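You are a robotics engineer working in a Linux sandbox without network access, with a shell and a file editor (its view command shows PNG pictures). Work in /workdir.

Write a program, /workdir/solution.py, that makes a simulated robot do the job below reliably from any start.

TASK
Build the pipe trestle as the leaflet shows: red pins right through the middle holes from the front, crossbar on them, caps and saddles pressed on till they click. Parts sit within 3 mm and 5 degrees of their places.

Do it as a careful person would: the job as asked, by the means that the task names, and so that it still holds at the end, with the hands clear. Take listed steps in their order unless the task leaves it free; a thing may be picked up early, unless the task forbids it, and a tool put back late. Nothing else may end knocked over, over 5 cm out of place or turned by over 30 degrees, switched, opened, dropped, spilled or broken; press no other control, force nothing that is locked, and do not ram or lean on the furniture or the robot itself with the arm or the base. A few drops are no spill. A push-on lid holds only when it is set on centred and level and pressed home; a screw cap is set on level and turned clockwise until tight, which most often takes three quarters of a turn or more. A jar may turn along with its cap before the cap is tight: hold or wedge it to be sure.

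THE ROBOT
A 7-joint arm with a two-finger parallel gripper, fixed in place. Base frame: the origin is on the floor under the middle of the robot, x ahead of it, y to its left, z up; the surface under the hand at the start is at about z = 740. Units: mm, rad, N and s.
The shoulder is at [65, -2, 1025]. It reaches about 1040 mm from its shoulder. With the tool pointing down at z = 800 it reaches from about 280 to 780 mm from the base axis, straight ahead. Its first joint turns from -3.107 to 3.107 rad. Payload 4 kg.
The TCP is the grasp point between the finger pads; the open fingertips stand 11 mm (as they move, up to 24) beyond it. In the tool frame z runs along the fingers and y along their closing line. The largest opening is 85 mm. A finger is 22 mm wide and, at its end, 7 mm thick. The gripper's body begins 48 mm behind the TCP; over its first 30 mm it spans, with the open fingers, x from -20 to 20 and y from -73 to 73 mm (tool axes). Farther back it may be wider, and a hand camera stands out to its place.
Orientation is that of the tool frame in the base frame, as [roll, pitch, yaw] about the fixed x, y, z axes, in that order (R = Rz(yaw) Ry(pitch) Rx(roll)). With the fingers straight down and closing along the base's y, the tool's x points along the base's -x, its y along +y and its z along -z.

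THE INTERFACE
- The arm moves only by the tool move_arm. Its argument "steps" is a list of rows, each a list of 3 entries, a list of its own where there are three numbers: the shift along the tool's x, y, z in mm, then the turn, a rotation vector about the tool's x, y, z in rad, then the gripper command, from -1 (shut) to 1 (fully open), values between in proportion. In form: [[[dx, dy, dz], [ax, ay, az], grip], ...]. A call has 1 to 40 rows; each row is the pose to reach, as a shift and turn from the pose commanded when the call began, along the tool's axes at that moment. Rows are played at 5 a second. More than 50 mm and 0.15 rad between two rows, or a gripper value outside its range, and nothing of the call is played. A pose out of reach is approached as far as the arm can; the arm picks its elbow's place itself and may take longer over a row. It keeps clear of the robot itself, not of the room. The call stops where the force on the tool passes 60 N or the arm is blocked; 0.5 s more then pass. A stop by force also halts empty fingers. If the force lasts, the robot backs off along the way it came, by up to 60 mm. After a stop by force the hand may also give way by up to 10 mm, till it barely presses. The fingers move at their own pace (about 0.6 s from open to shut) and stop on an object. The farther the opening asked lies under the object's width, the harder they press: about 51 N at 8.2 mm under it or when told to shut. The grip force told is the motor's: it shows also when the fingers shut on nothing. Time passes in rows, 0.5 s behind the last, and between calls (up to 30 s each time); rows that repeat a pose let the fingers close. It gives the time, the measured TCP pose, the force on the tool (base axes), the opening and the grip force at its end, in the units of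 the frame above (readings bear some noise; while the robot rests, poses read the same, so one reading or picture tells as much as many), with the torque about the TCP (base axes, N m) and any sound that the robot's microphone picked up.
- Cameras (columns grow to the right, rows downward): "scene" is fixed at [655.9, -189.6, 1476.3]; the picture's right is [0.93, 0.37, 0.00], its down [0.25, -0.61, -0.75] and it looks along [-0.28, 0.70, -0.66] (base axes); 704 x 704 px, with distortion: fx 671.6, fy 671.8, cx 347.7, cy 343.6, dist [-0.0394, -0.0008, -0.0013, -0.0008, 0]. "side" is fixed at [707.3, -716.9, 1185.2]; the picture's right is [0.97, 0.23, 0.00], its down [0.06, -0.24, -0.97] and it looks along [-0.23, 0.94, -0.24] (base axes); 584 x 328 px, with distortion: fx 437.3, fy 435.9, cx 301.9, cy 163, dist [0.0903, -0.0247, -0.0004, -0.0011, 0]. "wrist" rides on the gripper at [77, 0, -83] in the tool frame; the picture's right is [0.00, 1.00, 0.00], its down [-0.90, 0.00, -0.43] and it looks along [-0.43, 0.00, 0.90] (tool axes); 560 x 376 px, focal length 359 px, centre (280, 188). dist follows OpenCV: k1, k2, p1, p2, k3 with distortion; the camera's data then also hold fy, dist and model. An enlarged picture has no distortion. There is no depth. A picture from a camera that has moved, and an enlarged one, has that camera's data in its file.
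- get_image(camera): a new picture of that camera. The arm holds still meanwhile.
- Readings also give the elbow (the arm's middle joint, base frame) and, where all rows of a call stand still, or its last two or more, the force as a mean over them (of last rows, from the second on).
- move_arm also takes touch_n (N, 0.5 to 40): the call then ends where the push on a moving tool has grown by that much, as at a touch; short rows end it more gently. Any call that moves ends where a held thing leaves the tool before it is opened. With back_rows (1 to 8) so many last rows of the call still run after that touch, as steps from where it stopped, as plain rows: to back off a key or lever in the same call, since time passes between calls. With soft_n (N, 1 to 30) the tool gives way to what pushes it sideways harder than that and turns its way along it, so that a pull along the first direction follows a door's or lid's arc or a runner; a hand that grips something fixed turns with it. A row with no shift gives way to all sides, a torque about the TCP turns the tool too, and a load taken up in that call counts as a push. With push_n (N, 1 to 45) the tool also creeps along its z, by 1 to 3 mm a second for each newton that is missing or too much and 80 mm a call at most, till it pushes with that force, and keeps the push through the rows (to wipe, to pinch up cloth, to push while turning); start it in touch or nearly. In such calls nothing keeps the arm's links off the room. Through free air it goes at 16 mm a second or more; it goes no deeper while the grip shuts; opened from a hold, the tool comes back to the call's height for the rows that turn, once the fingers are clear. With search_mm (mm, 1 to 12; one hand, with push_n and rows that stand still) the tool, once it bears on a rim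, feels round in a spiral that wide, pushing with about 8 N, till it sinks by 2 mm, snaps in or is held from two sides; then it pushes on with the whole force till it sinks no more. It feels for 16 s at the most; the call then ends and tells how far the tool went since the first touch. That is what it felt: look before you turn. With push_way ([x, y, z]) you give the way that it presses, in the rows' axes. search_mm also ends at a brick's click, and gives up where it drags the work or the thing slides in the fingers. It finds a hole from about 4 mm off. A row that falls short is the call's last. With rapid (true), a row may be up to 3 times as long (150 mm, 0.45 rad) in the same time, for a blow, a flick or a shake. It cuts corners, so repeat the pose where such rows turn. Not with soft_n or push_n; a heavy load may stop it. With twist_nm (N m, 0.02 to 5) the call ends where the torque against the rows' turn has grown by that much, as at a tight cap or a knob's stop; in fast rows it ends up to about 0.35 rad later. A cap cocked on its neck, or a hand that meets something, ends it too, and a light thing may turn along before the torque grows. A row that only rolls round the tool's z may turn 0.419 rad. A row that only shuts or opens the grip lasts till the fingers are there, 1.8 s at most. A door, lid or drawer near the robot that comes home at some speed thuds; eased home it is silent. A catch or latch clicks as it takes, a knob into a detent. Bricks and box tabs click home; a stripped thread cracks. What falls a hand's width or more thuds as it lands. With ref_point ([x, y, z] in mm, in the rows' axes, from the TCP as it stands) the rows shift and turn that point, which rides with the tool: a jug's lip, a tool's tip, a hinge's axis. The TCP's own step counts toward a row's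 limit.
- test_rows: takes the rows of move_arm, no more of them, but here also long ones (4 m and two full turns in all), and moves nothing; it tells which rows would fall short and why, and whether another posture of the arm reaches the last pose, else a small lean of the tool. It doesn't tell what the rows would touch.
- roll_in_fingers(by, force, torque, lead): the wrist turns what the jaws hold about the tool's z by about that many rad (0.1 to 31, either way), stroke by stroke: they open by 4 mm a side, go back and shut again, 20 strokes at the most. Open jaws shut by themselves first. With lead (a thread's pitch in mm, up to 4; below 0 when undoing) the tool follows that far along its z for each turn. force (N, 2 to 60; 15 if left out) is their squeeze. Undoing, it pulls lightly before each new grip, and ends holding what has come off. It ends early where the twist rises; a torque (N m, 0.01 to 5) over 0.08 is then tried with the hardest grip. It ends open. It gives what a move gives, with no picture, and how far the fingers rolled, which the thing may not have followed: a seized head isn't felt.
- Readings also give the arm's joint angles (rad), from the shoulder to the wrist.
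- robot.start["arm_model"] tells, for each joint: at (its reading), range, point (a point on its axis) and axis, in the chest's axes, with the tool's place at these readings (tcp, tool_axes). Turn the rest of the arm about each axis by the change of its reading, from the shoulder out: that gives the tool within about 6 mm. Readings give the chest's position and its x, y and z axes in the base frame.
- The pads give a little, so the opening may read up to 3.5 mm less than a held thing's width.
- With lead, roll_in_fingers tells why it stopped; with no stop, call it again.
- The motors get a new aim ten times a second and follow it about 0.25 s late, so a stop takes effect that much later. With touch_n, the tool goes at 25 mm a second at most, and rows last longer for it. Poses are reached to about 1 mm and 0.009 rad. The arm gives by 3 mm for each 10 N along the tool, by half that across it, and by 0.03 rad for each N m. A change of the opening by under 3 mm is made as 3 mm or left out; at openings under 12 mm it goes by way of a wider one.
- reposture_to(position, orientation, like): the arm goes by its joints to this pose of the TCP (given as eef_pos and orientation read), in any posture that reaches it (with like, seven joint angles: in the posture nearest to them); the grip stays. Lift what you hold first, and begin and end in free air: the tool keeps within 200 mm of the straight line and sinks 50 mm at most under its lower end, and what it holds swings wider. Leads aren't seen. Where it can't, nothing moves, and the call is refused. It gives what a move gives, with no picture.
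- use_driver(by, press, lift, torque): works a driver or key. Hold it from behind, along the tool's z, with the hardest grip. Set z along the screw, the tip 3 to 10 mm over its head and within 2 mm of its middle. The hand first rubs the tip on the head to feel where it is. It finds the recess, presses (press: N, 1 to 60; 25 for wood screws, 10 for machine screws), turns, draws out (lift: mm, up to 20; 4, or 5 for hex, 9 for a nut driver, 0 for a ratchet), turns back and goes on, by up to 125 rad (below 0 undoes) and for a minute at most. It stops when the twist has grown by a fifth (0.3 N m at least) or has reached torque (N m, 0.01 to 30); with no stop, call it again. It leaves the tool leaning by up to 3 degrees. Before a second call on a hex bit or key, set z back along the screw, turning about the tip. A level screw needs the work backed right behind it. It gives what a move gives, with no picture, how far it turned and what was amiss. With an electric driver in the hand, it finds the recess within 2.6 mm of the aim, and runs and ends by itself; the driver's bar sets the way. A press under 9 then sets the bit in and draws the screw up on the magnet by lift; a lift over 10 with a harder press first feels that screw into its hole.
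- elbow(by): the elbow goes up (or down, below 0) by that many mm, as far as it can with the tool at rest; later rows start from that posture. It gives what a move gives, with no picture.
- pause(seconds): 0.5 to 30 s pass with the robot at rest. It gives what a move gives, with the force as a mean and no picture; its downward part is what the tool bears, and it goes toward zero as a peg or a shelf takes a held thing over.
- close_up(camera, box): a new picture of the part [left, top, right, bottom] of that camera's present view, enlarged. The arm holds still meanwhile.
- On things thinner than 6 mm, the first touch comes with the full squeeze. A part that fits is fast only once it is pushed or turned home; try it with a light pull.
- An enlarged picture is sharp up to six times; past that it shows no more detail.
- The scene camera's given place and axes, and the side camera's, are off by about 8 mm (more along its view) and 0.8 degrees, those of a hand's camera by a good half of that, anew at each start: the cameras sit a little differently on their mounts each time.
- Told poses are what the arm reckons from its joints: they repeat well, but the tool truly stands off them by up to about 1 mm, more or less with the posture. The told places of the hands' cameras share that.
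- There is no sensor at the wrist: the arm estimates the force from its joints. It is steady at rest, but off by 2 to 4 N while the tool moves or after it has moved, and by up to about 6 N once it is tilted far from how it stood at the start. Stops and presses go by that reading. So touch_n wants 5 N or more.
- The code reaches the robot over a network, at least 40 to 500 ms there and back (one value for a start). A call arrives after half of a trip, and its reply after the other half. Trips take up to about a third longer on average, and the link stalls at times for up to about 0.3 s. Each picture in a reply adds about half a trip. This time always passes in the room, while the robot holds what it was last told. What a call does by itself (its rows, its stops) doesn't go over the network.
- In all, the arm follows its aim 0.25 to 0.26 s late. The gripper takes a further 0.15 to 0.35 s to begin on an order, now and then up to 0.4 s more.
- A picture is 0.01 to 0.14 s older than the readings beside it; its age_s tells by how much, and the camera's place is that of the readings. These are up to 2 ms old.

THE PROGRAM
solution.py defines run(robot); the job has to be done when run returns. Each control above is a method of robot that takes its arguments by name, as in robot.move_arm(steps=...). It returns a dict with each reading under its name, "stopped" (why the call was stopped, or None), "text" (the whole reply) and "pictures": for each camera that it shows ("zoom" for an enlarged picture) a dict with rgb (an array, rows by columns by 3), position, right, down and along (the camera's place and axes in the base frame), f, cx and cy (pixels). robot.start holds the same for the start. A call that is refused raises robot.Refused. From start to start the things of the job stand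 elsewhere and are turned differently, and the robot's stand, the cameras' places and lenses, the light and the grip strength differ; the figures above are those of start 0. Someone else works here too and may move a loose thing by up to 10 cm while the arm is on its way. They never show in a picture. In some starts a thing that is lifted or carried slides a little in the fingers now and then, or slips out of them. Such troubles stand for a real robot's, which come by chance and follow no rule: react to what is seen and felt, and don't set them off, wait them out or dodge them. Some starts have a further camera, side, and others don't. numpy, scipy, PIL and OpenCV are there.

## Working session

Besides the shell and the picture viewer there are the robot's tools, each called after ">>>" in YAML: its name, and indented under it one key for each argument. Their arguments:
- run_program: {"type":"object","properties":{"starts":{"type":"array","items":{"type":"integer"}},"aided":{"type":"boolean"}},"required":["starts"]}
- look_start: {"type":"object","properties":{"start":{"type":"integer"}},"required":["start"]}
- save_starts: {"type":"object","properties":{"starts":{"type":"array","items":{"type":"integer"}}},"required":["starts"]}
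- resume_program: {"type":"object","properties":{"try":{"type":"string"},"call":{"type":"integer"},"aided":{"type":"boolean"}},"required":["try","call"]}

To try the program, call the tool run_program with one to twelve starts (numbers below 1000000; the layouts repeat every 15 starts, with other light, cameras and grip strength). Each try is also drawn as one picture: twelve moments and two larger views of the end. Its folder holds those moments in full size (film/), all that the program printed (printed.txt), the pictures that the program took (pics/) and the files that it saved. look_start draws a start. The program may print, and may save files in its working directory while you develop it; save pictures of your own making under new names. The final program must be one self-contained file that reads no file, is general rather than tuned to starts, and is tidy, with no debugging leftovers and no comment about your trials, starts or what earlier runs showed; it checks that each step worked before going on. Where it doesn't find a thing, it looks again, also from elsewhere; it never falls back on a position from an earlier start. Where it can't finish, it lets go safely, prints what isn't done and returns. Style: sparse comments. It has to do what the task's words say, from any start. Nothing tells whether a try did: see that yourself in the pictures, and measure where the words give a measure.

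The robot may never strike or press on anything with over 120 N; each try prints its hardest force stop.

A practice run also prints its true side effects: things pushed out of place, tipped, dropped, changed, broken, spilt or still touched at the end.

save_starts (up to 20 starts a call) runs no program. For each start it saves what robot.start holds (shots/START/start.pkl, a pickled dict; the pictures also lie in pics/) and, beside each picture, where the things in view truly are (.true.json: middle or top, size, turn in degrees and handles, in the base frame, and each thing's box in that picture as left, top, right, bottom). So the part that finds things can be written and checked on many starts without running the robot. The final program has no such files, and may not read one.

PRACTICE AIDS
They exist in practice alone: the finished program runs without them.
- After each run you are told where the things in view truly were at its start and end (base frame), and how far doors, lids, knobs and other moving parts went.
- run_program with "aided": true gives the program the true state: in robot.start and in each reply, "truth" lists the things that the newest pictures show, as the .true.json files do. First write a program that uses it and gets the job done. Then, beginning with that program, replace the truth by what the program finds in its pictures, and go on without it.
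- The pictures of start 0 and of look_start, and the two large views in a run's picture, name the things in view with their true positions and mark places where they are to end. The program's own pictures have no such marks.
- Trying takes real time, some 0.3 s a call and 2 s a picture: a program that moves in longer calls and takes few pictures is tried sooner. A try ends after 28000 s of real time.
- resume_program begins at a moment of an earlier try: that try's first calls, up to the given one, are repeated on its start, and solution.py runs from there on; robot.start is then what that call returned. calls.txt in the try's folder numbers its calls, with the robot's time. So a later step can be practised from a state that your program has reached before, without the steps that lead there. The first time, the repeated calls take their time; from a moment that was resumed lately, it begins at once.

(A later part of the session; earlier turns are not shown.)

>>> run_program:
  starts: [35,38,41,14,3,7]
  aided: true

```text
start 35: the program ran to its end; ended at 889 s after 385 calls; force stops 0; side effects: tr pin0 on the floor; picture: runs/018_start35/film.png
truly, at the start (base frame, mm): trestle foot middle [516.0, 384.0, 767.0], turned -109.0 degrees; sleeved crossbar middle [256.0, 499.0, 758.0], turned 180.0 degrees; trestle post middle [308.0, 658.0, 825.0], turned -166.0 degrees; locking pin middle [571.0, 146.0, 755.0], turned -42.0 degrees; trestle post middle [192.0, 682.0, 825.0], turned 22.0 degrees; locking pin middle [615.0, 105.0, 755.0], turned -42.0 degrees; post cap middle [680.0, 286.0, 750.0], turned 119.0 degrees; pipe saddle middle [720.0, 345.0, 755.0], turned -37.0 degrees; post cap middle [642.0, 242.0, 750.0], turned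 -67.0 degrees; pipe saddle middle [803.0, 308.0, 755.0], turned -68.0 degrees; pin rest middle [591.0, 123.0, 748.0], turned -42.0 degrees
truly, at the end (base frame, mm): trestle foot middle [516.0, 384.0, 767.0], turned -109.0 degrees; sleeved crossbar middle [256.0, 499.0, 758.0], turned 180.0 degrees; trestle post middle [548.0, 479.0, 837.0], turned 161.0 degrees; locking pin middle [5.0, 525.0, 9.0], turned 155.0 degrees; trestle post middle [484.0, 290.0, 837.0], turned -109.0 degrees; locking pin middle [537.0, 484.0, 846.0], turned -109.0 degrees; post cap middle [680.0, 286.0, 750.0], turned 119.0 degrees; pipe saddle middle [720.0, 345.0, 755.0], turned -37.0 degrees; post cap middle [642.0, 242.0, 750.0], turned -67.0 degrees; pipe saddle middle [803.0, 308.0, 755.0], turned -68.0 degrees
truly, parts that move: brown sample box lid flap turns from 90 (shut) to 0 (open) degrees: 0 at the start, 0 to 0 on the way, 0 at the end; brown sample box left lid wing turns from 90 (shut) to 0 (open) degrees: 0 at the start, 0 to 0 on the way, 0 at the end; brown sample box lid turns from 90 (shut) to 0 (open) degrees: 0 at the start, 0 to 0 on the way, 0 at the end
right post: the post slipped out of the fingers
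left pin: the pin slipped out of the fingers
right pin: no pin is to be seen
right pin: no pin is to be seen
right pin: no pin is to be seen
right pin: no pin is to be seen
right pin: no pin is to be seen
Stopped: the right pin could not be fitted. Not done: right pin, crossbar, left cap, right cap, left saddle, right saddle

start 38: the program ran to its end; ended at 1813 s after 867 calls; force stops 0; side effects: none; picture: runs/018_start38/film.png
truly, at the start (base frame, mm): trestle foot middle [443.0, 298.0, 767.0], turned 6.0 degrees; sleeved crossbar middle [228.0, 413.0, 758.0], turned -150.0 degrees; trestle post middle [357.0, 552.0, 825.0], turned 101.0 degrees; locking pin middle [474.0, 68.0, 755.0], turned -48.0 degrees; trestle post middle [186.0, 507.0, 825.0], turned -174.0 degrees; locking pin middle [515.0, 23.0, 755.0], turned -48.0 degrees; post cap middle [583.0, 152.0, 750.0], turned 86.0 degrees; pipe saddle middle [688.0, 267.0, 755.0], turned -46.0 degrees; post cap middle [639.0, 236.0, 750.0], turned -19.0 degrees; pipe saddle middle [746.0, 238.0, 755.0], turned -30.0 degrees; pin rest middle [492.0, 43.0, 748.0], turned -48.0 degrees
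truly, at the end (base frame, mm): trestle foot middle [443.0, 298.0, 767.0], turned 6.0 degrees; sleeved crossbar middle [443.0, 298.0, 869.0], turned -174.0 degrees; trestle post middle [343.0, 288.0, 837.0], turned 6.0 degrees; locking pin middle [345.0, 276.0, 846.0], turned 6.0 degrees; trestle post middle [542.0, 308.0, 837.0], turned 96.0 degrees; locking pin middle [544.0, 297.0, 846.0], turned -168.0 degrees; post cap middle [343.0, 288.0, 921.0], turned 96.0 degrees; pipe saddle middle [688.0, 267.0, 755.0], turned -46.0 degrees; post cap middle [542.0, 308.0, 922.0], turned -83.0 degrees; pipe saddle middle [746.0, 238.0, 755.0], turned -30.0 degrees
truly, parts that move: brown sample box lid flap turns from 90 (shut) to 0 (open) degrees: 0 at the start, 0 to 0 on the way, 0 at the end; brown sample box left lid wing turns from 90 (shut) to 0 (open) degrees: 0 at the start, 0 to 0 on the way, 0 at the end; brown sample box lid turns from 90 (shut) to 0 (open) degrees: 0 at the start, 0 to 0 on the way, 0 at the end; brown sample box left back ear turns from 90 (shut) to 0 (open) degrees: 0 at the start, 0 to 0 on the way, 0 at the end
left post: the post slipped out of the fingers
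right pin: the pin slipped out of the fingers
crossbar: the crossbar is not where it was
crossbar: the crossbar does not go in
crossbar: the crossbar does not go in
crossbar: the crossbar slipped out of the fingers
crossbar: the crossbar is not where it was
crossbar: the crossbar is not where it was
crossbar: the crossbar is not where it was
right cap: the cap slipped out of the fingers
right cap: no cap is to be seen
right cap: no cap is to be seen
right cap: no cap is to be seen
right cap: no cap is to be seen
right cap: no cap is to be seen
Stopped: the right cap could not be fitted. Not done: right cap, left saddle, right saddle

start 41: the program ran to its end; ended at 1838 s after 732 calls; force stops 0; side effects: none; picture: runs/018_start41/film.png
truly, at the start (base frame, mm): trestle foot middle [487.0, 280.0, 767.0], turned 49.0 degrees; sleeved crossbar middle [298.0, 337.0, 758.0], turned -114.0 degrees; trestle post middle [326.0, 583.0, 825.0], turned -135.0 degrees; locking pin middle [501.0, 81.0, 755.0], turned -22.0 degrees; trestle post middle [213.0, 646.0, 825.0], turned -114.0 degrees; locking pin middle [557.0, 58.0, 755.0], turned -22.0 degrees; post cap middle [579.0, 230.0, 750.0], turned 26.0 degrees; pipe saddle middle [685.0, 230.0, 755.0], turned 36.0 degrees; post cap middle [630.0, 10.0, 750.0], turned -71.0 degrees; pipe saddle middle [764.0, 164.0, 755.0], turned -33.0 degrees
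truly, at the end (base frame, mm): trestle foot middle [464.0, 296.0, 767.0], turned 39.0 degrees; sleeved crossbar middle [464.0, 296.0, 869.0], turned -141.0 degrees; trestle post middle [385.0, 234.0, 837.0], turned -141.0 degrees; locking pin middle [549.0, 349.0, 846.0], turned 39.0 degrees; trestle post middle [542.0, 359.0, 837.0], turned 39.0 degrees; locking pin middle [392.0, 224.0, 846.0], turned 38.0 degrees; post cap middle [385.0, 234.0, 921.0], turned 129.0 degrees; pipe saddle middle [855.0, 404.0, 757.0], turned -46.0 degrees; post cap middle [542.0, 359.0, 921.0], turned -52.0 degrees; pipe saddle middle [764.0, 164.0, 755.0], turned -33.0 degrees; pin rest middle [529.0, 61.0, 748.0], turned -21.0 degrees
truly, parts that move: brown sample box lid flap turns from 90 (shut) to 0 (open) degrees: 0 at the start, 0 to 0 on the way, 0 at the end; brown sample box left lid wing turns from 90 (shut) to 0 (open) degrees: 0 at the start, 0 to 0 on the way, 0 at the end
right post: the post slipped out of the fingers
left pin: the pin slipped out of the fingers
left pin: the pin does not sit right
crossbar: the crossbar is not where it was
left cap: the cap could not be gripped
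left saddle: the saddle slipped out of the fingers
left saddle: the saddle lies where no grip suits it
left saddle: the saddle lies where no grip suits it
left saddle: the saddle lies where no grip suits it
left saddle: the saddle lies where no grip suits it
left saddle: the saddle lies where no grip suits it
Stopped: the left saddle could not be fitted. Not done: left saddle, right saddle

start 14: the program ran to its end; ended at 1253 s after 438 calls; force stops 0; side effects: none; picture: runs/018_start14/film.png
truly, at the start (base frame, mm): trestle foot middle [482.0, -4.0, 767.0], turned 84.0 degrees; sleeved crossbar middle [352.0, 208.0, 758.0], turned -104.0 degrees; trestle post middle [584.0, -154.0, 825.0], turned 88.0 degrees; locking pin middle [363.0, -282.0, 755.0], turned -84.0 degrees; trestle post middle [602.0, -40.0, 825.0], turned -133.0 degrees; locking pin middle [369.0, -342.0, 755.0], turned -84.0 degrees; post cap middle [518.0, -252.0, 750.0], turned -102.0 degrees; pipe saddle middle [589.0, -264.0, 755.0], turned -116.0 degrees; post cap middle [500.0, -368.0, 750.0], turned -92.0 degrees; pipe saddle middle [676.0, -367.0, 755.0], turned -157.0 degrees; leaflet middle [793.0, -28.0, 873.0], turned -107.0 degrees
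truly, at the end (base frame, mm): trestle foot middle [468.0, -118.0, 767.0], turned 85.0 degrees; sleeved crossbar middle [352.0, 208.0, 758.0], turned -104.0 degrees; trestle post middle [458.0, -218.0, 837.0], turned 85.0 degrees; locking pin middle [363.0, -282.0, 755.0], turned -84.0 degrees; trestle post middle [527.0, -151.0, 765.0], turned -138.0 degrees; locking pin middle [369.0, -342.0, 755.0], turned -84.0 degrees; post cap middle [532.0, -266.0, 755.0], turned -84.0 degrees; pipe saddle middle [589.0, -264.0, 755.0], turned -116.0 degrees; post cap middle [500.0, -368.0, 750.0], turned -92.0 degrees; pipe saddle middle [676.0, -367.0, 755.0], turned -157.0 degrees; pin rest middle [362.0, -312.0, 748.0], turned -84.0 degrees; leaflet middle [793.0, -28.0, 873.0], turned -107.0 degrees
truly, parts that move: brown sample box lid flap turns from 90 (shut) to 0 (open) degrees: 0 at the start, 0 to 0 on the way, 0 at the end; brown sample box left lid wing turns from 90 (shut) to 0 (open) degrees: 0 at the start, 0 to 0 on the way, 0 at the end; brown sample box lid turns from 90 (shut) to 0 (open) degrees: 0 at the start, 0 to 0 on the way, 0 at the end; brown sample box right lid wing turns from 90 (shut) to 0 (open) degrees: 0 at the start, 0 to 0 on the way, 0 at the end
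left post: the post slipped out of the fingers
left post: the post slipped out of the fingers
left post: the post slipped out of the fingers
left post: the post slipped out of the fingers
left post: the post slipped out of the fingers
Stopped: the left post could not be fitted. Not done: left post, right post, left pin, right pin, crossbar, left cap, right cap, left saddle, right saddle

start 3: the program ran to its end; ended at 1169 s after 562 calls; force stops 0; side effects: none; picture: runs/018_start3/film.png
truly, at the start (base frame, mm): trestle foot middle [552.0, 112.0, 767.0], turned -114.0 degrees; sleeved crossbar middle [375.0, 335.0, 758.0], turned -80.0 degrees; trestle post middle [374.0, -17.0, 825.0], turned -109.0 degrees; locking pin middle [404.0, -174.0, 755.0], turned -100.0 degrees; trestle post middle [575.0, 333.0, 825.0], turned 66.0 degrees; locking pin middle [393.0, -233.0, 755.0], turned -100.0 degrees; post cap middle [548.0, -172.0, 750.0], turned -78.0 degrees; pipe saddle middle [649.0, -168.0, 755.0], turned 179.0 degrees; post cap middle [605.0, -249.0, 750.0], turned -72.0 degrees; pipe saddle middle [689.0, -230.0, 755.0], turned -86.0 degrees
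truly, at the end (base frame, mm): trestle foot middle [552.0, 112.0, 767.0], turned -114.0 degrees; sleeved crossbar middle [552.0, 112.0, 869.0], turned -114.0 degrees; trestle post middle [511.0, 21.0, 837.0], turned -114.0 degrees; locking pin middle [582.0, 208.0, 846.0], turned -114.0 degrees; trestle post middle [593.0, 203.0, 837.0], turned 66.0 degrees; locking pin middle [500.0, 26.0, 846.0], turned -114.0 degrees; post cap middle [593.0, 203.0, 921.0], turned -114.0 degrees; pipe saddle middle [649.0, -168.0, 755.0], turned 179.0 degrees; post cap middle [413.0, 402.0, 750.0], turned -38.0 degrees; pipe saddle middle [689.0, -230.0, 755.0], turned -86.0 degrees
truly, parts that move: brown sample box lid flap turns from 90 (shut) to 0 (open) degrees: 0 at the start, 0 to 0 on the way, 0 at the end; brown sample box left lid wing turns from 90 (shut) to 0 (open) degrees: 0 at the start, 0 to 0 on the way, 0 at the end; brown sample box lid turns from 90 (shut) to 0 (open) degrees: 0 at the start, 0 to 0 on the way, 0 at the end; brown sample box right lid wing turns from 90 (shut) to 0 (open) degrees: 0 at the start, 0 to 0 on the way, 0 at the end
right pin: the pin slipped out of the fingers
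crossbar: the crossbar is not where it was
crossbar: the crossbar slipped out of the fingers
crossbar: the crossbar does not go in
crossbar: the crossbar could not be gripped
crossbar: the crossbar is not where it was
right cap: the cap slipped out of the fingers
right cap: the hand did not get to its place
right cap: the cap does not sit right
right cap: the arm was stopped on its way
right cap: the arm was stopped on its way
right cap: the arm was stopped on its way
right cap: the arm was stopped on its way
right cap: the arm was stopped on its way
Stopped: the right cap could not be fitted. Not done: right cap, left saddle, right saddle

start 7: the program ran to its end; ended at 1369 s after 638 calls; force stops 0; side effects: none; picture: runs/018_start7/film.png
truly, at the start (base frame, mm): trestle foot middle [548.0, 97.0, 767.0], turned 67.0 degrees; sleeved crossbar middle [400.0, 275.0, 758.0], turned -86.0 degrees; trestle post middle [363.0, 107.0, 825.0], turned -19.0 degrees; locking pin middle [402.0, -196.0, 755.0], turned -90.0 degrees; trestle post middle [504.0, 296.0, 825.0], turned 148.0 degrees; locking pin middle [402.0, -256.0, 755.0], turned -90.0 degrees; post cap middle [489.0, -240.0, 750.0], turned -118.0 degrees; pipe saddle middle [594.0, -191.0, 755.0], turned -77.0 degrees; post cap middle [471.0, -336.0, 750.0], turned -98.0 degrees; pipe saddle middle [633.0, -321.0, 755.0], turned -97.0 degrees
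truly, at the end (base frame, mm): trestle foot middle [548.0, 97.0, 767.0], turned 67.0 degrees; sleeved crossbar middle [548.0, 98.0, 869.0], turned 67.0 degrees; trestle post middle [508.0, 5.0, 837.0], turned -23.0 degrees; locking pin middle [519.0, 1.0, 846.0], turned 66.0 degrees; trestle post middle [588.0, 189.0, 837.0], turned 67.0 degrees; locking pin middle [599.0, 184.0, 846.0], turned -113.0 degrees; post cap middle [508.0, 5.0, 921.0], turned -113.0 degrees; pipe saddle middle [533.0, 65.0, 883.0], turned 67.0 degrees; post cap middle [588.0, 189.0, 921.0], turned -23.0 degrees; pipe saddle middle [562.0, 131.0, 883.0], turned 66.0 degrees
truly, parts that move: brown sample box lid flap turns from 90 (shut) to 0 (open) degrees: 0 at the start, 0 to 0 on the way, 0 at the end; brown sample box lid turns from 90 (shut) to 0 (open) degrees: 0 at the start, 0 to 0 on the way, 0 at the end; brown sample box right lid wing turns from 90 (shut) to 0 (open) degrees: 0 at the start, 0 to 0 on the way, 0 at the end
left post: the post slipped out of the fingers
right pin: the pin slipped out of the fingers
crossbar: the crossbar is not where it was
crossbar: the crossbar slipped out of the fingers
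crossbar: the crossbar is not where it was
crossbar: the crossbar could not be gripped
right cap: the cap slipped out of the fingers
left saddle: the saddle slipped out of the fingers
left saddle: the saddle could not be gripped
The trestle is built.
```

```bash
cd /workdir && tools/drops.sh 018
```

```text
== 018_start14 [438] cpu 381.77 Stopped: the left post could not be fitted. Not done: left post, right post, left pin, right pin, crossbar, left cap, right cap, left saddle, right saddle
  
  [58]DROP post@471,-104,896 [60]SLIP st1:x STOP42 STOP42 STOP42 [190]SLIP st2:509,-40,837/t0/0.84 st3:x st4:x st5:x STOP42 [298]SLIP st6:432,-122,837/t0/0.94 [364]SLIP st7:498,-127,837/t0/0.94 st8:518,-252,762/t180/0.93 [436]SLIP
== 018_start3 [562] cpu 146.04 Stopped: the right cap could not be fitted. Not done: right cap, left saddle, right saddle
  pos pos pin 
  [121]DROP pin@440,-182,804 [123]SLIP st1:576,-158,749/t0/0.92 pin [202]<crossbar is not where it was> R294 [204]<is not where it was> st2:521,438,758/t90/0.73 R227 
  [230]DROP crossbar@460,381,827 [232]SLIP STOP71 STOP71 STOP68 STOP71 STOP71 STOP71 [317]<does not go in> [335]<could not be gripped> R224 [366]<is not where it was> cro cap 
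  [432]DROP cap@520,-9,959 [434]SLIP st3:485,-241,762/t180/0.84 R410 cap [512]<the hand did not get to its place> cap(-0 3 0.26) [517]<does not sit right> st4:497,172,750/t180/0.94 R478 [556]<the arm was stopped on its way> [558]<the arm was stopped on its way> [559]<the arm was stopped on its way> [560]<the arm was stopped on its way> [561]<the arm was stopped on its way>
== 018_start35 [385] cpu 163.12 Stopped: the right pin could not be fitted. Not done: right pin, crossbar, left cap, right cap, left saddle, right saddle
  pos [74]SLIP st1:x st2:366,349,755/t90/0.88 R271 pos 
  [206]DROP pin@576,161,803 [208]SLIP pin [299]<no pin is to be seen> [320]<no pin is to be seen> [341]<no pin is to be seen> [363]<no pin is to be seen> [384]<no pin is to be seen>
== 018_start38 [867] cpu 247.41 Stopped: the right cap could not be fitted. Not done: right cap, left saddle, right saddle
  st1:515,24,755/t0/0.88 
  [61]DROP post@357,552,881 [63]SLIP pos pos pin 
  [150]DROP pin@524,48,804 [152]SLIP pin [211]<crossbar is not where it was> R297 [213]<is not where it was> STOP72 STOP73 STOP73 STOP72 STOP70 STOP71 [295]<does not go in> STOP73 STOP71 STOP67 STOP72 STOP73 STOP71 [376]<does not go in> 
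  [399]DROP crossbar@433,371,966 [401]SLIP st2:475,375,758/t90/0.80 R228 [439]<is not where it was> st3:256,504,758/t180/0.74 R441 R224 [476]<is not where it was> st4:138,539,758/t90/0.69 R224 [513]<is not where it was> cro cap 
  [582]DROP cap@541,309,962 [584]SLIP st5:x st6:x st7:x st8:x st9:x st10:x st11:x [704]<no cap is to be seen> st12:x st13:x [747]<no cap is to be seen> st14:x st15:x [788]<no cap is to be seen> st16:x st17:x [824]<no cap is to be seen> st18:x st19:x [866]<no cap is to be seen>
== 018_start41 [732] cpu 330.16 Stopped: the left saddle could not be fitted. Not done: left saddle, right saddle
  st1:684,230,756/t0/0.89 pos 
  [81]DROP post@401,523,882 [83]SLIP st2:515,437,762/t85/0.85 st3:x st4:684,230,756/t0/0.75 st5:764,164,756/t0/0.93 R266 pos 
  [205]DROP pin@502,81,815 [207]SLIP pin(-2 0 0.17) [248]<does not sit right> st6:x st7:x st8:x pin st9:422,186,754/t6/0.92 pin 
  [422]DROP crossbar@293,353,801 [424]SLIP [426]<is not where it was> st10:x st11:x st12:x cro [521]<could not be gripped> cap cap 
  [586]DROP saddle@684,230,947 [588]SLIP st13:x st14:x st15:x st16:x st17:854,404,758/t175/0.96 [666]<lies where no grip suits it> st18:854,404,758/t175/0.97 [682]<lies where no grip suits it> st19:855,404,756/t175/0.97 [698]<lies where no grip suits it> st20:856,405,756/t175/0.99 [714]<lies where no grip suits it> st21:855,404,757/t175/0.93 [730]<lies where no grip suits it>
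== 018_start7 [638] cpu 236.01 The trestle is built.
  
  [54]DROP post@505,61,855 [56]SLIP st1:536,62,837/t0/0.84 pos pos pin 
  [157]DROP pin@528,-105,882 [159]SLIP st2:488,-177,749/t0/0.86 pin [237]<crossbar is not where it was> R265 [239]<is not where it was> st3:553,408,758/t90/0.72 R228 
  [270]DROP crossbar@431,294,827 [272]SLIP st4:424,290,758/t90/0.76 R234 [311]<is not where it was> [328]<could not be gripped> cro cap 
  [398]DROP cap@597,-31,856 [400]SLIP st5:696,141,750/t180/0.75 R547 R260 cap 
  [509]DROP saddle@591,-117,811 [511]SLIP st6:602,-101,758/t90/0.86 R255 [542]<could not be gripped> st7:603,-101,758/t90/0.79 R255 sad sad sad
```

```bash
cd /workdir && grep -n -A75 'trouble left post' runs/018_start14/log.txt | grep -vE 'thing (pin|cap|saddle|leaflet|crossbar)' | sed -n 1,130p | cut -c1-200
```

```text
73:[60] !! trouble left post the post slipped out of the fingers
74-[62]   mv t=133 22 [ 450.7 -117.6  969.2] err [ 0.1  0.3 -0.4] [-1. -4. -3.] F [ 2. -0. -1.] w 85.20 j3,7 1.11 -1.68   
75-[63]   mv t=135 4 [ 449.7 -118.7  970.2] err [ 0.  -0.2 -0.2] [-2. -4.  4.] F [ 2.  1. -1.] w 85.20 j3,7 1.14 -1.76   
76-[66]   mv t=142 17 [ 484.2 -127.   970.6] err [-0.6 -0.4  0.2] [ 2.  2. -2.] F [ 1.  1. -2.] w 85.20 j3,7 0.26 -0.65   
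77-[68]   mv t=146 18 [494.  -90.3 970.5] err [-0.  -0.5  0.1] [ 1.  1. -2.] F [ 0.  1. -0.] w 85.20 j3,7 -0.10 0.72   
78-[70]   mv t=151 17 [459.2 -81.  969.9] err [-0.1 -0.7 -0.5] [-1. -1. -4.] F [ 1. -0. -1.] w 85.20 j3,7 -0.43 2.09   
79-[71] views 4
80-[71] fit#8 post (602.0 -40.0 825.0) yaw 47.2 tilt 0.0 sc 0.83 ev 178 true [602.0, -40.0, 825.0] -133.0
81-[71] fit#9 pin (368.9 -341.5 755.0) yaw -83.6 tilt 0.0 sc 0.91 ev 36 true [369.0, -342.0, 755.0] -84.0
82-[71] fit#10 pin (363.2 -282.0 755.0) yaw -84.1 tilt 0.0 sc 0.82 ev 65 true [363.0, -282.0, 755.0] -84.0
83-[71] fit#11 saddle (589.0 -264.2 755.5) yaw 64.0 tilt 0.0 sc 0.87 ev 119 true [589.0, -264.0, 755.0] -116.0
84-[71] fit#12 cap (518.5 -251.6 750.5) yaw 77.9 tilt 0.0 sc 0.85 ev 80 true [518.0, -252.0, 750.0] -102.0
85-[71] fit#13 cap (499.5 -368.2 750.5) yaw -1.5 tilt 0.0 sc 0.94 ev 54 true [500.0, -368.0, 750.0] -92.0
86-[71] search post 0.39/0.36/-81 0.27/0.24/-172 0.26/0.30/-138 0.22/0.22/-171 0.22/0.27/-126 0.22/0.19/-222 best post (466.7 -98.2 825.0) yaw -6.0 tilt 0.0 sc 0.36 ev -82
87-[71] search post 0.72/0.95/449 0.68/0.95/449 0.39/0.38/-60 0.36/0.40/-45 0.29/0.32/-65 0.29/0.26/-107 0.28/0.35/-48 0.28/0.35/-66 0.28/0.25/-161 0.27/0.28/-141 0.22/0.30/-94 0.21/0.28/-101 best pos
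88-[71] search post 0.26/0.34/-68 0.25/0.28/-115 0.25/0.22/-180 0.25/0.42/-15 0.25/0.20/-170 0.25/0.30/-80 0.24/0.21/-167 0.24/0.24/-157 0.24/0.21/-165 0.24/0.33/-79 0.24/0.26/-119 0.23/0.35/-57 0.23/
89-[71] thing foot (482.0 -4.2 767.0) yaw 84.1 tilt 0.0 sc 0.84 ev 23
92-[71] thing post (602.0 -40.0 825.0) yaw 47.2 tilt 0.0 sc 0.83 ev 178
99-[72]   mv t=166 22 [ 440.7 -108.1 1112.7] err [-0.3  0.1 -0.1] [ 2. -1. -1.] F [ 1.  0. -1.] w 85.20 j3,7 -0.14 0.44   
100-[73]   mv t=171 22 [ 414.4 -141.3 1112.4] err [-0.2 -0.6 -0.4] [ 0. -5.  0.] F [ 1.  1. -0.] w 85.20 j3,7 0.19 -1.80   
101-[74]   mv t=174 7 [ 410.2 -144.9 1112.4] err [-0.6 -0.  -0.4] [-1. -4. -4.] F [ 2.  2. -1.] w 85.20 j3,7 0.23 -2.12   
102-[76]   mv t=178 17 [ 508.4 -167.7 1112.7] err [ 0.1 -0.4 -0.1] [ 4. -2. -0.] F [-0.  0. -0.] w 85.20 j3,7 -0.05 -0.70   
103-[78]   mv t=183 18 [ 534.2  -65.4 1112.6] err [ 0.2 -0.3 -0.2] [-5.  2. -0.] F [ 1. -2. -0.] w 85.20 j3,7 -0.42 0.56   
104-[80]   mv t=188 17 [ 437.2  -39.1 1112.6] err [-0.3 -0.4 -0.2] [-0. -4. -1.] F [ 3. -2.  0.] w 85.20 j3,7 -0.72 2.01   
105-[81] views 4
106-[81] fit#14 crossbar (351.8 208.4 758.0) yaw 76.4 tilt 0.0 sc 0.86 ev 354 true [352.0, 208.0, 758.0] -104.0
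107-[81] fit#15 post (602.1 -39.9 825.0) yaw 47.1 tilt 0.0 sc 0.87 ev 352 true [602.0, -40.0, 825.0] -133.0
108-[81] fit#16 pin (368.9 -341.3 755.0) yaw -83.0 tilt 0.0 sc 0.79 ev 72 true [369.0, -342.0, 755.0] -84.0
109-[81] fit#17 pin (363.3 -281.9 755.0) yaw -83.9 tilt 0.0 sc 0.79 ev 95 true [363.0, -282.0, 755.0] -84.0
110-[81] fit#18 saddle (589.1 -264.2 755.5) yaw 64.2 tilt 0.0 sc 0.88 ev 180 true [589.0, -264.0, 755.0] -116.0
111-[81] fit#19 saddle (675.8 -367.0 755.5) yaw 22.8 tilt 0.0 sc 0.96 ev 79 true [676.0, -367.0, 755.0] -157.0
112-[81] fit#20 cap (518.5 -251.5 750.5) yaw 77.9 tilt 0.0 sc 0.88 ev 127 true [518.0, -252.0, 750.0] -102.0
113-[81] fit#21 cap (499.7 -367.7 750.5) yaw -1.7 tilt 0.0 sc 0.94 ev 126 true [500.0, -368.0, 750.0] -92.0
114-[81] search post 0.40/0.39/-64 0.32/0.27/-108 0.28/0.26/-85 0.26/0.25/-113 0.25/0.23/-112 0.24/0.25/-90 best post (466.2 -108.1 825.0) yaw -3.9 tilt 0.0 sc 0.39 ev -64
115-[81] search post 0.79/0.95/553 0.72/0.95/555 0.40/0.40/-37 0.38/0.42/-24 0.36/0.67/41 0.32/0.30/-74 0.32/0.30/-90 0.32/0.36/-38 0.30/0.32/-64 0.30/0.45/-1 0.29/0.29/-96 0.29/0.35/-41 best post (47
116-[81] search post 0.34/0.73/35 0.34/0.64/35 0.33/0.57/42 0.32/0.46/3 0.32/0.77/40 0.32/0.32/-78 0.31/0.36/-51 0.31/0.60/18 0.31/0.51/29 0.31/0.45/0 0.30/0.57/47 0.30/0.34/-63 0.30/0.42/-10 0.30/0.4
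117-[81] thing foot (482.0 -4.2 767.0) yaw 84.1 tilt 0.0 sc 0.84 ev 23
120-[81] thing post (602.1 -39.9 825.0) yaw 47.1 tilt 0.0 sc 0.87 ev 352
127-[83]   mv t=216 22 [ 434.6  228.7 1112.6] err [ 0.2 -0.3 -0.2] [-2. -0.  0.] F [ 2. -1. -0.] w 85.20 j3,7 -0.77 0.57   
128-[84]   mv t=220 15 [ 356.2  365.7 1099.9] err [ 0.4  0.4 -0.1] [-2.  1. -2.] F [ 1.  1. -1.] w 85.20 j3,7 -0.75 -0.18   
129-[87]   mv t=225 13 [ 485.4  199.8 1100. ] err [ 0.2 -0.4  0. ] [-0.  2. -5.] F [ 2.  1. -1.] w 85.20 j3,7 -0.55 -0.12   
130-[90]   mv t=230 13 [ 529.4   -4.7 1100. ] err [-0.6 -0.   0. ] [ 1. -2.  0.] F [ 2.  3. -2.] w 85.20 j3,7 -0.33 -0.07   
131-[92]   mv t=234 13 [ 480.4 -208.6 1099.8] err [-0.8  0.  -0.2] [-3. -3. -4.] F [ 2.  1. -1.] w 85.20 j3,7 -0.17 -0.04   
132-[94]   mv t=238 13 [ 347.8 -371.  1099.4] err [-0.7  0.  -0.6] [ 1. -1. -3.] F [2. 2. 1.] w 85.20 j3,7 0.06 0.01   
133-[96]   mv t=240 8 [ 427.4 -473.2 1099.6] err [-0.9  0.5 -0.4] [ 1.  2. -4.] F [ 2.  1. -0.] w 85.20 j3,7 0.07 0.02   
134-[98]   mv t=244 14 [ 597.2 -266.6 1099.5] err [-0.5 -0.3 -0.5] [ 1. -2. -3.] F [0. 0. 1.] w 85.20 j3,7 -0.12 -0.05   
135-[100]   mv t=249 15 [ 659.9   -6.4 1099.6] err [-0.1 -0.5 -0.4] [ 1.  4. -1.] F [ 0.  0. -2.] w 85.20 j3,7 -0.26 -0.10   
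136-[102]   mv t=253 15 [ 603.2  255.1 1099.9] err [ 0.4 -0.5 -0.1] [-1. -1. -4.] F [ 3.  1. -1.] w 85.20 j3,7 -0.43 -0.18   
137-[104]   mv t=257 15 [ 381.9  395.8 1099.8] err [ 0.9 -0.5 -0.2] [-2. -2. -5.] F [ 2.  1. -1.] w 85.20 j3,7 -0.63 -0.14   
138-[105] views 10
139-[105] fit#22 crossbar (351.5 208.1 758.0) yaw 76.4 tilt 0.0 sc 0.90 ev 733 true [352.0, 208.0, 758.0] -104.0
140-[105] fit#23 post (602.1 -39.9 825.0) yaw 47.1 tilt 0.0 sc 0.89 ev 328 true [602.0, -40.0, 825.0] -133.0
141-[105] fit#24 pin (369.1 -341.4 755.0) yaw -83.9 tilt 0.0 sc 0.82 ev 74 true [369.0, -342.0, 755.0] -84.0
142-[105] fit#25 pin (363.2 -281.9 755.0) yaw -84.0 tilt 0.0 sc 0.81 ev 102 true [363.0, -282.0, 755.0] -84.0
143-[105] fit#26 saddle (589.2 -264.3 755.5) yaw 64.0 tilt 0.0 sc 0.86 ev 177 true [589.0, -264.0, 755.0] -116.0
144-[105] fit#27 saddle (675.9 -367.0 755.5) yaw 23.0 tilt 0.0 sc 0.95 ev 164 true [676.0, -367.0, 755.0] -157.0
145-[105] fit#28 cap (518.5 -251.6 750.5) yaw 77.9 tilt 0.0 sc 0.87 ev 100 true [518.0, -252.0, 750.0] -102.0
146-[105] fit#29 cap (499.9 -367.6 750.5) yaw -1.7 tilt 0.0 sc 0.95 ev 143 true [500.0, -368.0, 750.0] -92.0
147-[105] search post 0.42/0.38/-61 0.41/0.42/-9 0.32/0.38/-15 0.28/0.29/-60 0.27/0.24/-100 0.27/0.30/-77 best post (488.8 -524.5 825.0) yaw -5.8 tilt 180.0 sc 0.42 ev -10
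148-[105] search post 0.80/0.95/536 0.72/0.95/537 0.44/0.47/4 0.43/0.46/2 0.42/0.46/3 0.42/0.40/-38 0.41/0.40/-35 0.41/0.43/-4 0.35/0.35/-53 0.35/0.38/-37 0.33/0.37/-71 0.32/0.38/-51 best post (471.2 
--
256:[190] !! trouble left post the post slipped out of the fingers
257-[191]   mv t=480 22 [496.5 -49.8 990.5] err [-0.4 -0.2  0.1] [-1. -1. -2.] F [0. 2. 0.] w 85.20 j3,7 0.36 -1.49   
258-[192]   mv t=483 9 [493.3 -53.4 970.2] err [ 0.6  0.1 -0.2] [-1.  2.  1.] F [2. 0. 0.] w 85.20 j3,7 0.50 -2.05   
259-[195]   mv t=489 17 [528.3 -55.9 970.5] err [-0.4 -0.4  0.1] [-0.  0. -2.] F [0. 1. 1.] w 85.20 j3,7 0.16 -0.69   
260-[197]   mv t=494 18 [531.2 -17.9 970.5] err [-0.4 -0.2  0.1] [-1.  2.  2.] F [ 1.  0. -1.] w 85.20 j3,7 -0.21 0.67   
261-[199]   mv t=498 17 [495.2 -14.2 970.1] err [-0.6 -0.  -0.3] [ 2. -3.  2.] F [ 3.  1. -0.] w 85.20 j3,7 -0.58 2.02   
262-[200] views 4
263-[200] fit#45 pin (363.0 -283.5 755.0) yaw -84.9 tilt 0.0 sc 0.73 ev 11 true [363.0, -282.0, 755.0] -84.0
264-[200] fit#46 saddle (589.5 -264.1 755.5) yaw 64.1 tilt 0.0 sc 0.94 ev 87 true [589.0, -264.0, 755.0] -116.0
265-[200] fit#47 cap (518.9 -252.6 750.5) yaw 78.0 tilt 0.0 sc 0.89 ev 16 true [518.0, -252.0, 750.0] -102.0
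266-[200] fit#48 cap (499.9 -367.6 750.5) yaw -1.7 tilt 0.0 sc 0.00 ev 0 true [500.0, -368.0, 750.0] -92.0
267-[200] search post 0.25/0.34/-101 0.23/0.22/-130 0.22/0.24/-167 0.21/0.26/-120 0.20/0.24/-169 0.19/0.25/-135 best post (511.5 -36.3 825.0) yaw 18.7 tilt 0.0 sc 0.34 ev -102
268-[200] search cap 0.17/0.24/-35 0.17/0.22/-23 0.15/0.14/-40 0.14/0.79/21 0.14/0.17/-40 0.13/0.19/-34 best cap (455.3 44.8 750.5) yaw 85.1 tilt 180.0 sc 0.79 ev 21
269-[200] search post 0.70/0.89/402 0.68/0.89/401 0.32/0.42/-9 0.31/0.38/-28 0.29/0.38/-61 0.25/0.35/-71 0.24/0.33/-86 0.24/0.27/-119 0.23/0.23/-125 0.23/0.29/-93 0.22/0.21/-184 0.22/0.22/-138 best po
270-[200] search post 0.29/0.31/-70 0.28/0.47/7 0.27/0.28/-105 0.27/0.23/-137 0.27/0.26/-121 0.26/0.38/-39 0.26/0.25/-109 0.26/0.39/-33 0.26/0.27/-111 0.25/0.35/-48 0.25/0.33/-85 0.25/0.31/-106 0.25/0
271-[202]   mv t=514 13 [ 489.7    0.  1121.6] err [-0.2 -0.  -0.5] [ 0. -1.  0.] F [ 2. -1. -0.] w 85.20 j3,7 -0.38 1.91   
272-[204]   mv t=520 23 [ 552.8  -44.2 1122.3] err [-0.3 -0.   0.2] [ 2.  1. -4.] F [ 0.  1. -1.] w 85.20 j3,7 0.04 0.01   
273-[206]   mv t=526 23 [ 483.2  -76.7 1121.8] err [ 0.2 -0.3 -0.3] [-0. -4.  0.] F [ 3.  0. -1.] w 85.20 j3,7 0.45 -1.89   
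274-[207] views 3
275-[207] study#2 post [509. -40. 837.] -> post (509.0 -40.3 837.0) yaw 26.2 tilt 0.0 sc 0.84 ev 234 true [ 461. -189.  837.] [30.0, 30.0, 170.0] true [509. -40. 837.] [30.0, 30.0, 170.0]
276-[207] search cap 0.20/0.00/0 0.20/0.66/15 0.19/0.98/26 0.18/0.39/-5 0.18/0.14/-52 0.18/0.25/-32 0.18/0.39/-7 0.17/0.94/18 0.17/0.33/-10 0.17/0.98/26 0.17/0.53/6 0.17/0.42/-2 0.17/0.51/6 0.16/0.20/
277-[207] thing foot (473.9 -62.8 767.0) yaw 84.3 tilt 0.0 sc 0.36 ev -6
285-[207] thing post (509.0 -40.3 837.0) yaw 26.2 tilt 0.0 sc 0.84 ev 234
286-[208]   mv t=530 5 [ 458.9  -86.3 1112.6] err [ 0.1 -0.3 -0.2] [ 0. -3.  4.] F [0. 2. 0.] w 85.20 j3,7 0.48 -2.05   
287-[211]   mv t=536 17 [ 559.   -92.  1112.8] err [ 0.3 -0.3 -0. ] [ 3.  2. -5.] F [0. 2. 0.] w 85.20 j3,7 0.20 -0.63   
288-[213]   mv t=541 18 [ 566.6   13.6 1112.8] err [-0.3  0.2 -0. ] [-4. -1. -1.] F [ 2. -1.  1.] w 85.20 j3,7 -0.15 0.65   
289-[215]   mv t=546 17 [ 467.1   22.9 1112.9] err [-0.2 -0.3  0.1] [-0. -5. -0.] F [ 1. -0. -1.] w 85.20 j3,7 -0.46 2.06   
290-[216] views 4
291-[216] fit#49 crossbar (352.0 208.5 758.0) yaw 76.3 tilt 0.0 sc 0.87 ev 456 true [352.0, 208.0, 758.0] -104.0
292-[216] fit#50 pin (369.2 -342.7 755.0) yaw -86.2 tilt 0.0 sc 0.55 ev 8 true [369.0, -342.0, 755.0] -84.0
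293-[216] fit#51 pin (363.3 -282.3 755.0) yaw -85.3 tilt 0.0 sc 0.73 ev 54 true [363.0, -282.0, 755.0] -84.0
294-[216] fit#52 saddle (589.4 -264.0 755.5) yaw 64.2 tilt 0.0 sc 0.94 ev 186 true [589.0, -264.0, 755.0] -116.0
295-[216] fit#53 saddle (675.8 -366.8 755.5) yaw 22.4 tilt 0.0 sc 0.97 ev 54 true [676.0, -367.0, 755.0] -157.0
296-[216] fit#54 cap (518.5 -251.5 750.5) yaw 77.0 tilt 0.0 sc 0.83 ev 66 true [518.0, -252.0, 750.0] -102.0
297-[216] fit#55 post (508.8 -40.2 837.0) yaw 26.2 tilt 0.0 sc 0.90 ev 502 true [509.0, -40.0, 837.0] -64.0
298-[216] search post 0.46/0.48/18 0.30/0.29/-82 0.24/0.30/-106 0.20/0.35/-45 0.20/0.32/-105 0.19/0.21/-213 best post (456.1 -191.5 825.0) yaw -2.0 tilt 0.0 sc 0.48 ev 18
299-[216] search cap 0.22/0.22/-22 0.21/0.14/-80 0.20/0.17/-55 0.19/0.18/-45 0.19/0.26/-17 0.19/0.22/-27 best cap (368.9 -336.4 750.5) yaw 6.6 tilt 0.0 sc 0.26 ev -17
300-[216] search post 0.68/0.89/264 0.67/0.89/263 0.46/0.61/68 0.46/0.69/127 0.36/0.51/22 0.35/0.53/28 0.32/0.29/-76 0.32/0.39/-27 0.30/0.38/-54 0.30/0.29/-84 0.29/0.29/-77 0.28/0.31/-72 best post (46
301-[216] search post 0.32/0.40/-27 0.32/0.58/38 0.32/0.41/-8 0.32/0.65/71 0.32/0.32/-69 0.31/0.24/-184 0.31/0.24/-151 0.31/0.25/-136 0.31/0.25/-187 0.31/0.41/-13 0.31/0.61/46 0.31/0.41/-12 0.31/0.41/
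302-[216] search cap 0.24/0.37/-7 0.24/0.42/-2 0.24/0.30/-34 0.23/0.56/4 0.23/0.21/-52 0.22/0.34/-25 0.22/0.16/-62 0.22/0.28/-41 0.22/0.30/-17 0.22/0.25/-26 0.21/0.13/-75 0.21/0.17/-73 0.21/0.49/2 0.2
303-[216] blotch cap [ 484.   -229.18  754.  ] 0.48
304-[216] blotch cap [ 430.   -223.18  754.  ] 0.47
305-[218]   mv t=579 18 [ 482.7 -203.5  980.8] err [-0.5  0.5 -0. ] [-0.  2.  2.] F [ 1.  0. -0.] w 85.20 j3,7 -0.22 1.97   
306-[220]   mv t=585 23 [ 506.3 -240.9  981. ] err [0.1 0.3 0.2] [5. 1. 4.] F [ 0.  1. -0.] w 85.20 j3,7 0.26 0.12   
307-[222]   mv t=591 23 [ 462.2 -241.9  980.7] err [-0.2  0.4 -0.1] [ 2. -2. -1.] F [ 0. -1.  0.] w 85.20 j3,7 0.78 -1.72   
308-[223] views 3
309-[223] study#3 cap [ 484. -229.  754.] -> None true [ 518. -252.  750.] [34.0, 34.0, 21.0] true [ 500. -368.  750.] [34.0, 34.0, 21.0]
310-[225]   mv t=605 22 [ 444.  -216.7  980.8] err [-0.3 -0.6 -0. ] [-0. -4. -1.] F [ 3. -2. -1.] w 85.20 j3,7 -0.25 0.23   
311-[226]   mv t=609 19 [ 430.3 -197.9  981. ] err [-0.   0.   0.2] [4. 2. 3.] F [ 0.  0. -1.] w 85.20 j3,7 -0.66 1.80   
312-[229]   mv t=617 23 [ 451.4 -235.8  980.5] err [-0.2  0.4 -0.3] [ 5. -3.  2.] F [ 0.  0. -2.] w 85.20 j3,7 0.00 0.01   
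313-[231]   mv t=622 23 [ 407.6 -235.5  980.7] err [-0.2 -0.2 -0.1] [ 2. -3.  3.] F [ 1.  0. -1.] w 85.20 j3,7 0.45 -1.88   
314-[232] views 3
315-[232] study#4 cap [ 430. -223.  754.] -> None true [ 518. -252.  750.] [34.0, 34.0, 21.0] true [ 500. -368.  750.] [34.0, 34.0, 21.0]
316-[232] thing foot (473.9 -62.8 767.0) yaw 84.3 tilt 0.0 sc 0.36 ev -6
324-[232] thing post (508.8 -40.2 837.0) yaw 26.2 tilt 0.0 sc 0.90 ev 502
325-[233]   mv t=634 22 [ 503.6   52.5 1099.8] err [ 0.2  0.4 -0.2] [-4.  1.  5.] F [ 2. -1. -1.] w 85.20 j3,7 0.00 -0.96   
326-[234]   mv t=639 20 [ 404.2  319.9 1099.8] err [ 0.1 -0.3 -0.2] [-5.  3. -3.] F [ 2. -1.  0.] w 85.20 j3,7 -0.40 -0.09   
327-[236]   mv t=643 13 [ 509.1  139.2 1099.9] err [ 0.   0.6 -0.1] [ 0. -2. -3.] F [ 1.  3. -0.] w 85.20 j3,7 -0.20 -0.04   
328-[238]   mv t=647 13 [ 524.2  -70.4 1100. ] err [-0.5  0.1  0. ] [ 1. -4.  3.] F [1. 2. 0.] w 85.20 j3,7 0.02 0.01   
329-[240]   mv t=650 13 [ 447.8 -265.4 1099.8] err [ 0.   0.2 -0.2] [2. 1. 3.] F [1. 3. 0.] w 85.20 j3,7 0.23 0.05   
330-[242]   mv t=654 13 [ 293.2 -407.5 1099.9] err [-0.4  0.3 -0.1] [3. 0. 4.] F [ 1.  1. -1.] w 85.20 j3,7 0.44 0.10   
331-[244]   mv t=657 8 [ 358.1 -520.8 1099.9] err [-0.1 -0.2 -0.1] [2. 1. 4.] F [1. 2. 0.] w 85.20 j3,7 0.43 0.18   
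--
402:[298] !! trouble left post the post slipped out of the fingers
403-[300]   mv t=817 7 [ 410.7 -132.1  970.8] err [ 0.6 -0.1  0.4] [0. 0. 4.] F [2. 1. 1.] w 85.20 j3,7 0.51 -2.09   
404-[303]   mv t=823 17 [ 444.7 -142.1  970.3] err [ 0.1  0.1 -0.1] [-2. -1.  3.] F [0. 2. 1.] w 85.20 j3,7 0.23 -0.67   
405-[305]   mv t=828 18 [ 456.7 -105.8  970.6] err [0.6 0.3 0.2] [-1.  1. -0.] F [ 0.  2. -0.] w 85.20 j3,7 -0.10 0.72   
406-[307]   mv t=833 17 [422.8 -94.3 970.5] err [0.8 0.2 0.1] [ 1. -1. -4.] F [1. 1. 1.] w 85.20 j3,7 -0.39 2.12   
407-[308] views 4
```

```bash
cd /workdir && awk -F'[][]' '$2>=486 && $2<=520 || $2>=550' runs/018_start3/log.txt | grep -vE 'thing |search|hold s' | cut -c1-330
```

```text
[486]   mv t=983 4 [ 520.  -251.7  765.1] err [-0.9  0.4 -0.4] [-5. -2.  7.] F [ 2. -1.  1.] w 49.80 j3,7 1.32 -1.69   
[487]   mv t=984 4 [ 521.2 -252.1  765.3] err [-0.5  0.3 -0.6] [2. 2. 6.] F [ 1. -1.  0.] w 49.80 j3,7 1.32 -1.69   
[488]   mv t=986 4 [ 521.2 -252.   766. ] err [0.7 0.  0.3] [ 2. -2. -1.] F [ 3. -1. -0.] w 49.80 j3,7 1.32 -1.70   
[489]   mv t=987 4 [ 520.4 -251.5  765. ] err [-0.1  0.6  0. ] [ 1.  1. -1.] F [ 3. -2.  0.] w 49.80 j3,7 1.31 -1.69   
[490] fit#124 cap (510.1 -269.9 757.0) yaw -31.3 tilt 90.0 sc 0.48 ev 3 true [517.0, -261.0, 757.0] -121.0
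[490] fit#125 cap (509.8 -270.1 757.0) yaw -33.0 tilt 90.0 sc 0.43 ev -2 true [517.0, -261.0, 757.0] -121.0
[491]   mv t=989 3 [ 520.4 -251.5  765. ] err [-0.5  0.6 -0.5] [ 7.  1. -1.] F [ 3. -2.  0.] w 33.80 j3,7 1.31 -1.69   
[492]   mv t=990 4 [ 520.6 -252.5  795.5] err [-0.3 -0.4  0. ] [ 7.  1. -1.] F [ 3. -2.  2.] w 33.80 j3,7 1.33 -1.66   
[494]   mv t=998 16 [ 538.4 -130.4  820.2] err [0.4 0.5 0.2] [-1.  1. -0.] F [ 2. -3.  2.] w 33.80 j3,7 -0.12 -1.28   
[495]   mv t=1002 22 [524.1  -9.6 982.4] err [ 0.3 -1.   0.3] [ 6.  4. -3.] F [ 2. -2.  2.] w 33.80 j3,7 -0.53 0.13   
[496]   mv t=1005 9 [513.6  26.2 982.4] err [ 0.4 -0.7  0.3] [ 4. -3. -5.] F [ 2. -2.  1.] w 33.80 j3,7 -0.68 0.49   
[497] fit#126 post (510.9 20.9 837.0) yaw -114.0 tilt 0.0 sc 0.99 ev 71 true [511.0, 21.0, 837.0] -114.0
[499]   mv t=1008 4 [514.7  28.  983.3] err [ 0.6 -0.2 -0.1] [ 4. -0. -3.] F [ 2. -2.  0.] w 33.80 j3,7 -0.43 0.59   
[500] fit#127 cap (511.9 20.6 962.1) yaw 155.8 tilt 0.2 sc 0.35 ev -8 true [512.0, 20.0, 974.0] -114.0
[500] hold chosen cap shift [0.1  0.49 0.17] turn [0. 0. 0.] sc 0.35 ev -8
[501]   mv t=1010 5 [514.9  28.1 959.6] err [ 1.2 -0.3  1. ] [ 4. -0. -3.] F [ 2. -2.  1.] w 33.80 j3,7 -0.42 0.57   
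[502]   mv t=1011 4 [513.8  28.3 958.6] err [ 1.3 -0.3  0.9] [ 4. -0. -3.] F [ 2. -2.  1.] w 33.80 j3,7 -0.42 0.56   
[503]   mv t=1014 9 [513.9  28.4 942. ] err [ 0.2 -0.   4.4] [ 4. -0. -3.] F [ 0. -2.  2.] w 33.80 j3,7 -0.42 0.55 {'touch_n': 8} stopped in row 9: the force on the tool changed by as much as was asked; the commanded pose now lies on the row's line, as far along as the tool got stopped in row 9: the force on the tool changed by 
[503] left right cap 0.33 [-0.19 -0.12 -0.33] F [ 0.5 -1.8  2.2]
[504]   mv t=1015 6 [514.   28.5 941.7] err [ 0.1  0.1 -0.3] [-6.  2. -2.] F [-3. -3. 27.] w 33.80 j3,7 -0.41 0.55 {'push_n': 28}  
[505]   mv t=1017 3 [514.   28.6 941.8] err [ 0.   0.1 15.5] [-0. -0.  2.] F [ 3. -2.  2.] w 45.60 j3,7 -0.41 0.55   
[506]   mv t=1019 6 [522.8  48.9 967.7] err [ -0.6  -0.5 -12.9] [0. 0. 0.] F [ 2. -4.  1.] w 45.60 j3,7 -0.41 0.56   
[507]   mv t=1022 4 [522.9  46.7 968.5] err [ 0.6  0.4 -0.3] [-0.  0. -0.] F [ 3. -3.  2.] w 45.60 j3,7 -0.41 0.56   
[508] fit#128 cap (512.0 23.5 920.1) yaw -114.3 tilt 0.1 sc 0.72 ev 20 true [511.0, 21.0, 932.0] -114.0
[508] !! misfit right cap short -0.38 aside 2.78 askew 0.34 score 0.72 clicked False
[509]   mv t=1028 23 [512.2  23.3 992.3] err [ 0.3 -0.1 -0.3] [0. 4. 3.] F [ 0. -3.  2.] w 0.00 j3,7 -0.17 -0.53   
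[510]   mv t=1030 6 [512.3  23.2 966.3] err [ 0.4 -0.2  8.7] [1. 1. 3.] F [-3. -3. 17.] w 0.00 j3,7 -0.17 -0.54   
[511]   mv t=1031 4 [512.6  23.2 966.3] err [ 0.7 -0.2  8.7] [ 4. -7. -1.] F [-5. -4. 32.] w 0.00 j3,7 -0.16 -0.54   
[512]   mv t=1032 4 [512.7  23.5 966.2] err [0.8 0.1 8.6] [-0. -6. -1.] F [-8. -5. 48.] w 0.00 j3,7 -0.16 -0.54   
[512] !! trouble right cap the hand did not get to its place
[513]   mv t=1036 4 [495.6  31.8 966.2] err [ 6.8 -2.  -9.5] [ -9. -27.  -3.] F [ 8. -8. 27.] w 0.00 j3,7 -0.16 -0.58   
[514]   mv t=1037 4 [478.6  38.7 961.9] err [-10.2   4.9 -13.8] [10. 42.  4.] F [-5. -0.  8.] w 0.00 j3,7 -0.17 -0.56   
[515]   mv t=1039 5 [491.1  31.5 973.2] err [ 2.3 -2.3 -2.5] [-3. -1. -2.] F [-0. -3.  1.] w 0.00 j3,7 -0.17 -0.56   heard: thud
[516]   mv t=1040 4 [489.1  33.2 975.8] err [ 0.3 -0.6  0.1] [-3. -1. -2.] F [ 0. -3.  1.] w 0.00 j3,7 -0.17 -0.57   
[517] fit#129 cap (511.3 23.7 920.5) yaw -114.5 tilt 0.1 sc 0.26 ev -22 true [511.0, 21.0, 932.0] -114.0
[517] !! misfit right cap short -0.02 aside 2.86 askew 0.46 score 0.26 clicked False
[517] !! trouble right cap the cap does not sit right
[518]   mv t=1045 20 [494.7   3.  970.2] err [-0.1 -0.1 -0.2] [-5. -3. -1.] F [-1. -3.  1.] w 85.10 j3,7 0.21 -2.18   
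[520]   mv t=1049 17 [530.6   5.2 970.3] err [-0.1 -0.6 -0.1] [-1.  4. -2.] F [ 0. -2.  0.] w 85.10 j3,7 -0.14 -0.81   
[550]   mv t=1117 13 [402.2 409.8 778.4] err [-0.  -0.8 14.3] [ 2.  0. -4.] F [ 0. -4.  2.] w 33.80 j3,7 -1.04 1.70 {'touch_n': 6} stopped in row 9: the force on the tool changed by as much as was asked; the commanded pose now lies on the row's line, as far along as the tool got stopped in row 9: the force on the tool changed by
[551]   mv t=1119 3 [402.2 409.8 778.4] err [0. 0. 0.] [0. 0. 0.] F [ 0. -4.  2.] w 40.70 j3,7 -1.04 1.70   
[552]   mv t=1121 6 [427.2 390.4 810.4] err [0.1 0.4 0.2] [0. 0. 0.] F [ 0. -3.  1.] w 40.70 j3,7 -1.06 1.72   
[552] plan right cap cost 174.69 rests 144 direct True w 34 [ 0.   0.  16.5] lean 60.00 side 0.87
[554]   mv t=1132 22 [347.9 367.7 810. ] err [-0.1 -0.4 -0.2] [-3. -1. -0.] F [ 0. -1. -1.] w 50.20 j3,7 0.42 0.79   
[555]   mv t=1137 22 [308.8 398.5 810.3] err [0.2 0.3 0.1] [-1. -3.  6.] F [ 2. -2.  4.] w 49.80 j3,7 0.97 -1.17   
[556] !! trouble right cap the arm was stopped on its way
[556] plan right cap cost 174.69 rests 144 direct True w 34 [ 0.   0.  16.5] lean 60.00 side 0.87
[558] !! trouble right cap the arm was stopped on its way
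[558] plan right cap cost 174.69 rests 144 direct True w 34 [ 0.   0.  16.5] lean 60.00 side 0.87
[559] !! trouble right cap the arm was stopped on its way
[559] plan right cap cost 174.69 rests 144 direct True w 34 [ 0.   0.  16.5] lean 60.00 side 0.87
[560] !! trouble right cap the arm was stopped on its way
[560] plan right cap cost 174.69 rests 144 direct True w 34 [ 0.   0.  16.5] lean 60.00 side 0.87
[561] !! trouble right cap the arm was stopped on its way
[562]   mv t=1169 24 [ 278.1  358.4 1099.7] err [ 0.2 -0.6 -0.3] [ 1. -1.  2.] F [ 2. -1. -0.] w 50.20 j3,7 0.08 -1.65   hardest press of base, trunk or arm so far: 53 N | stops so far: 5
[562] cpu 146.04
```

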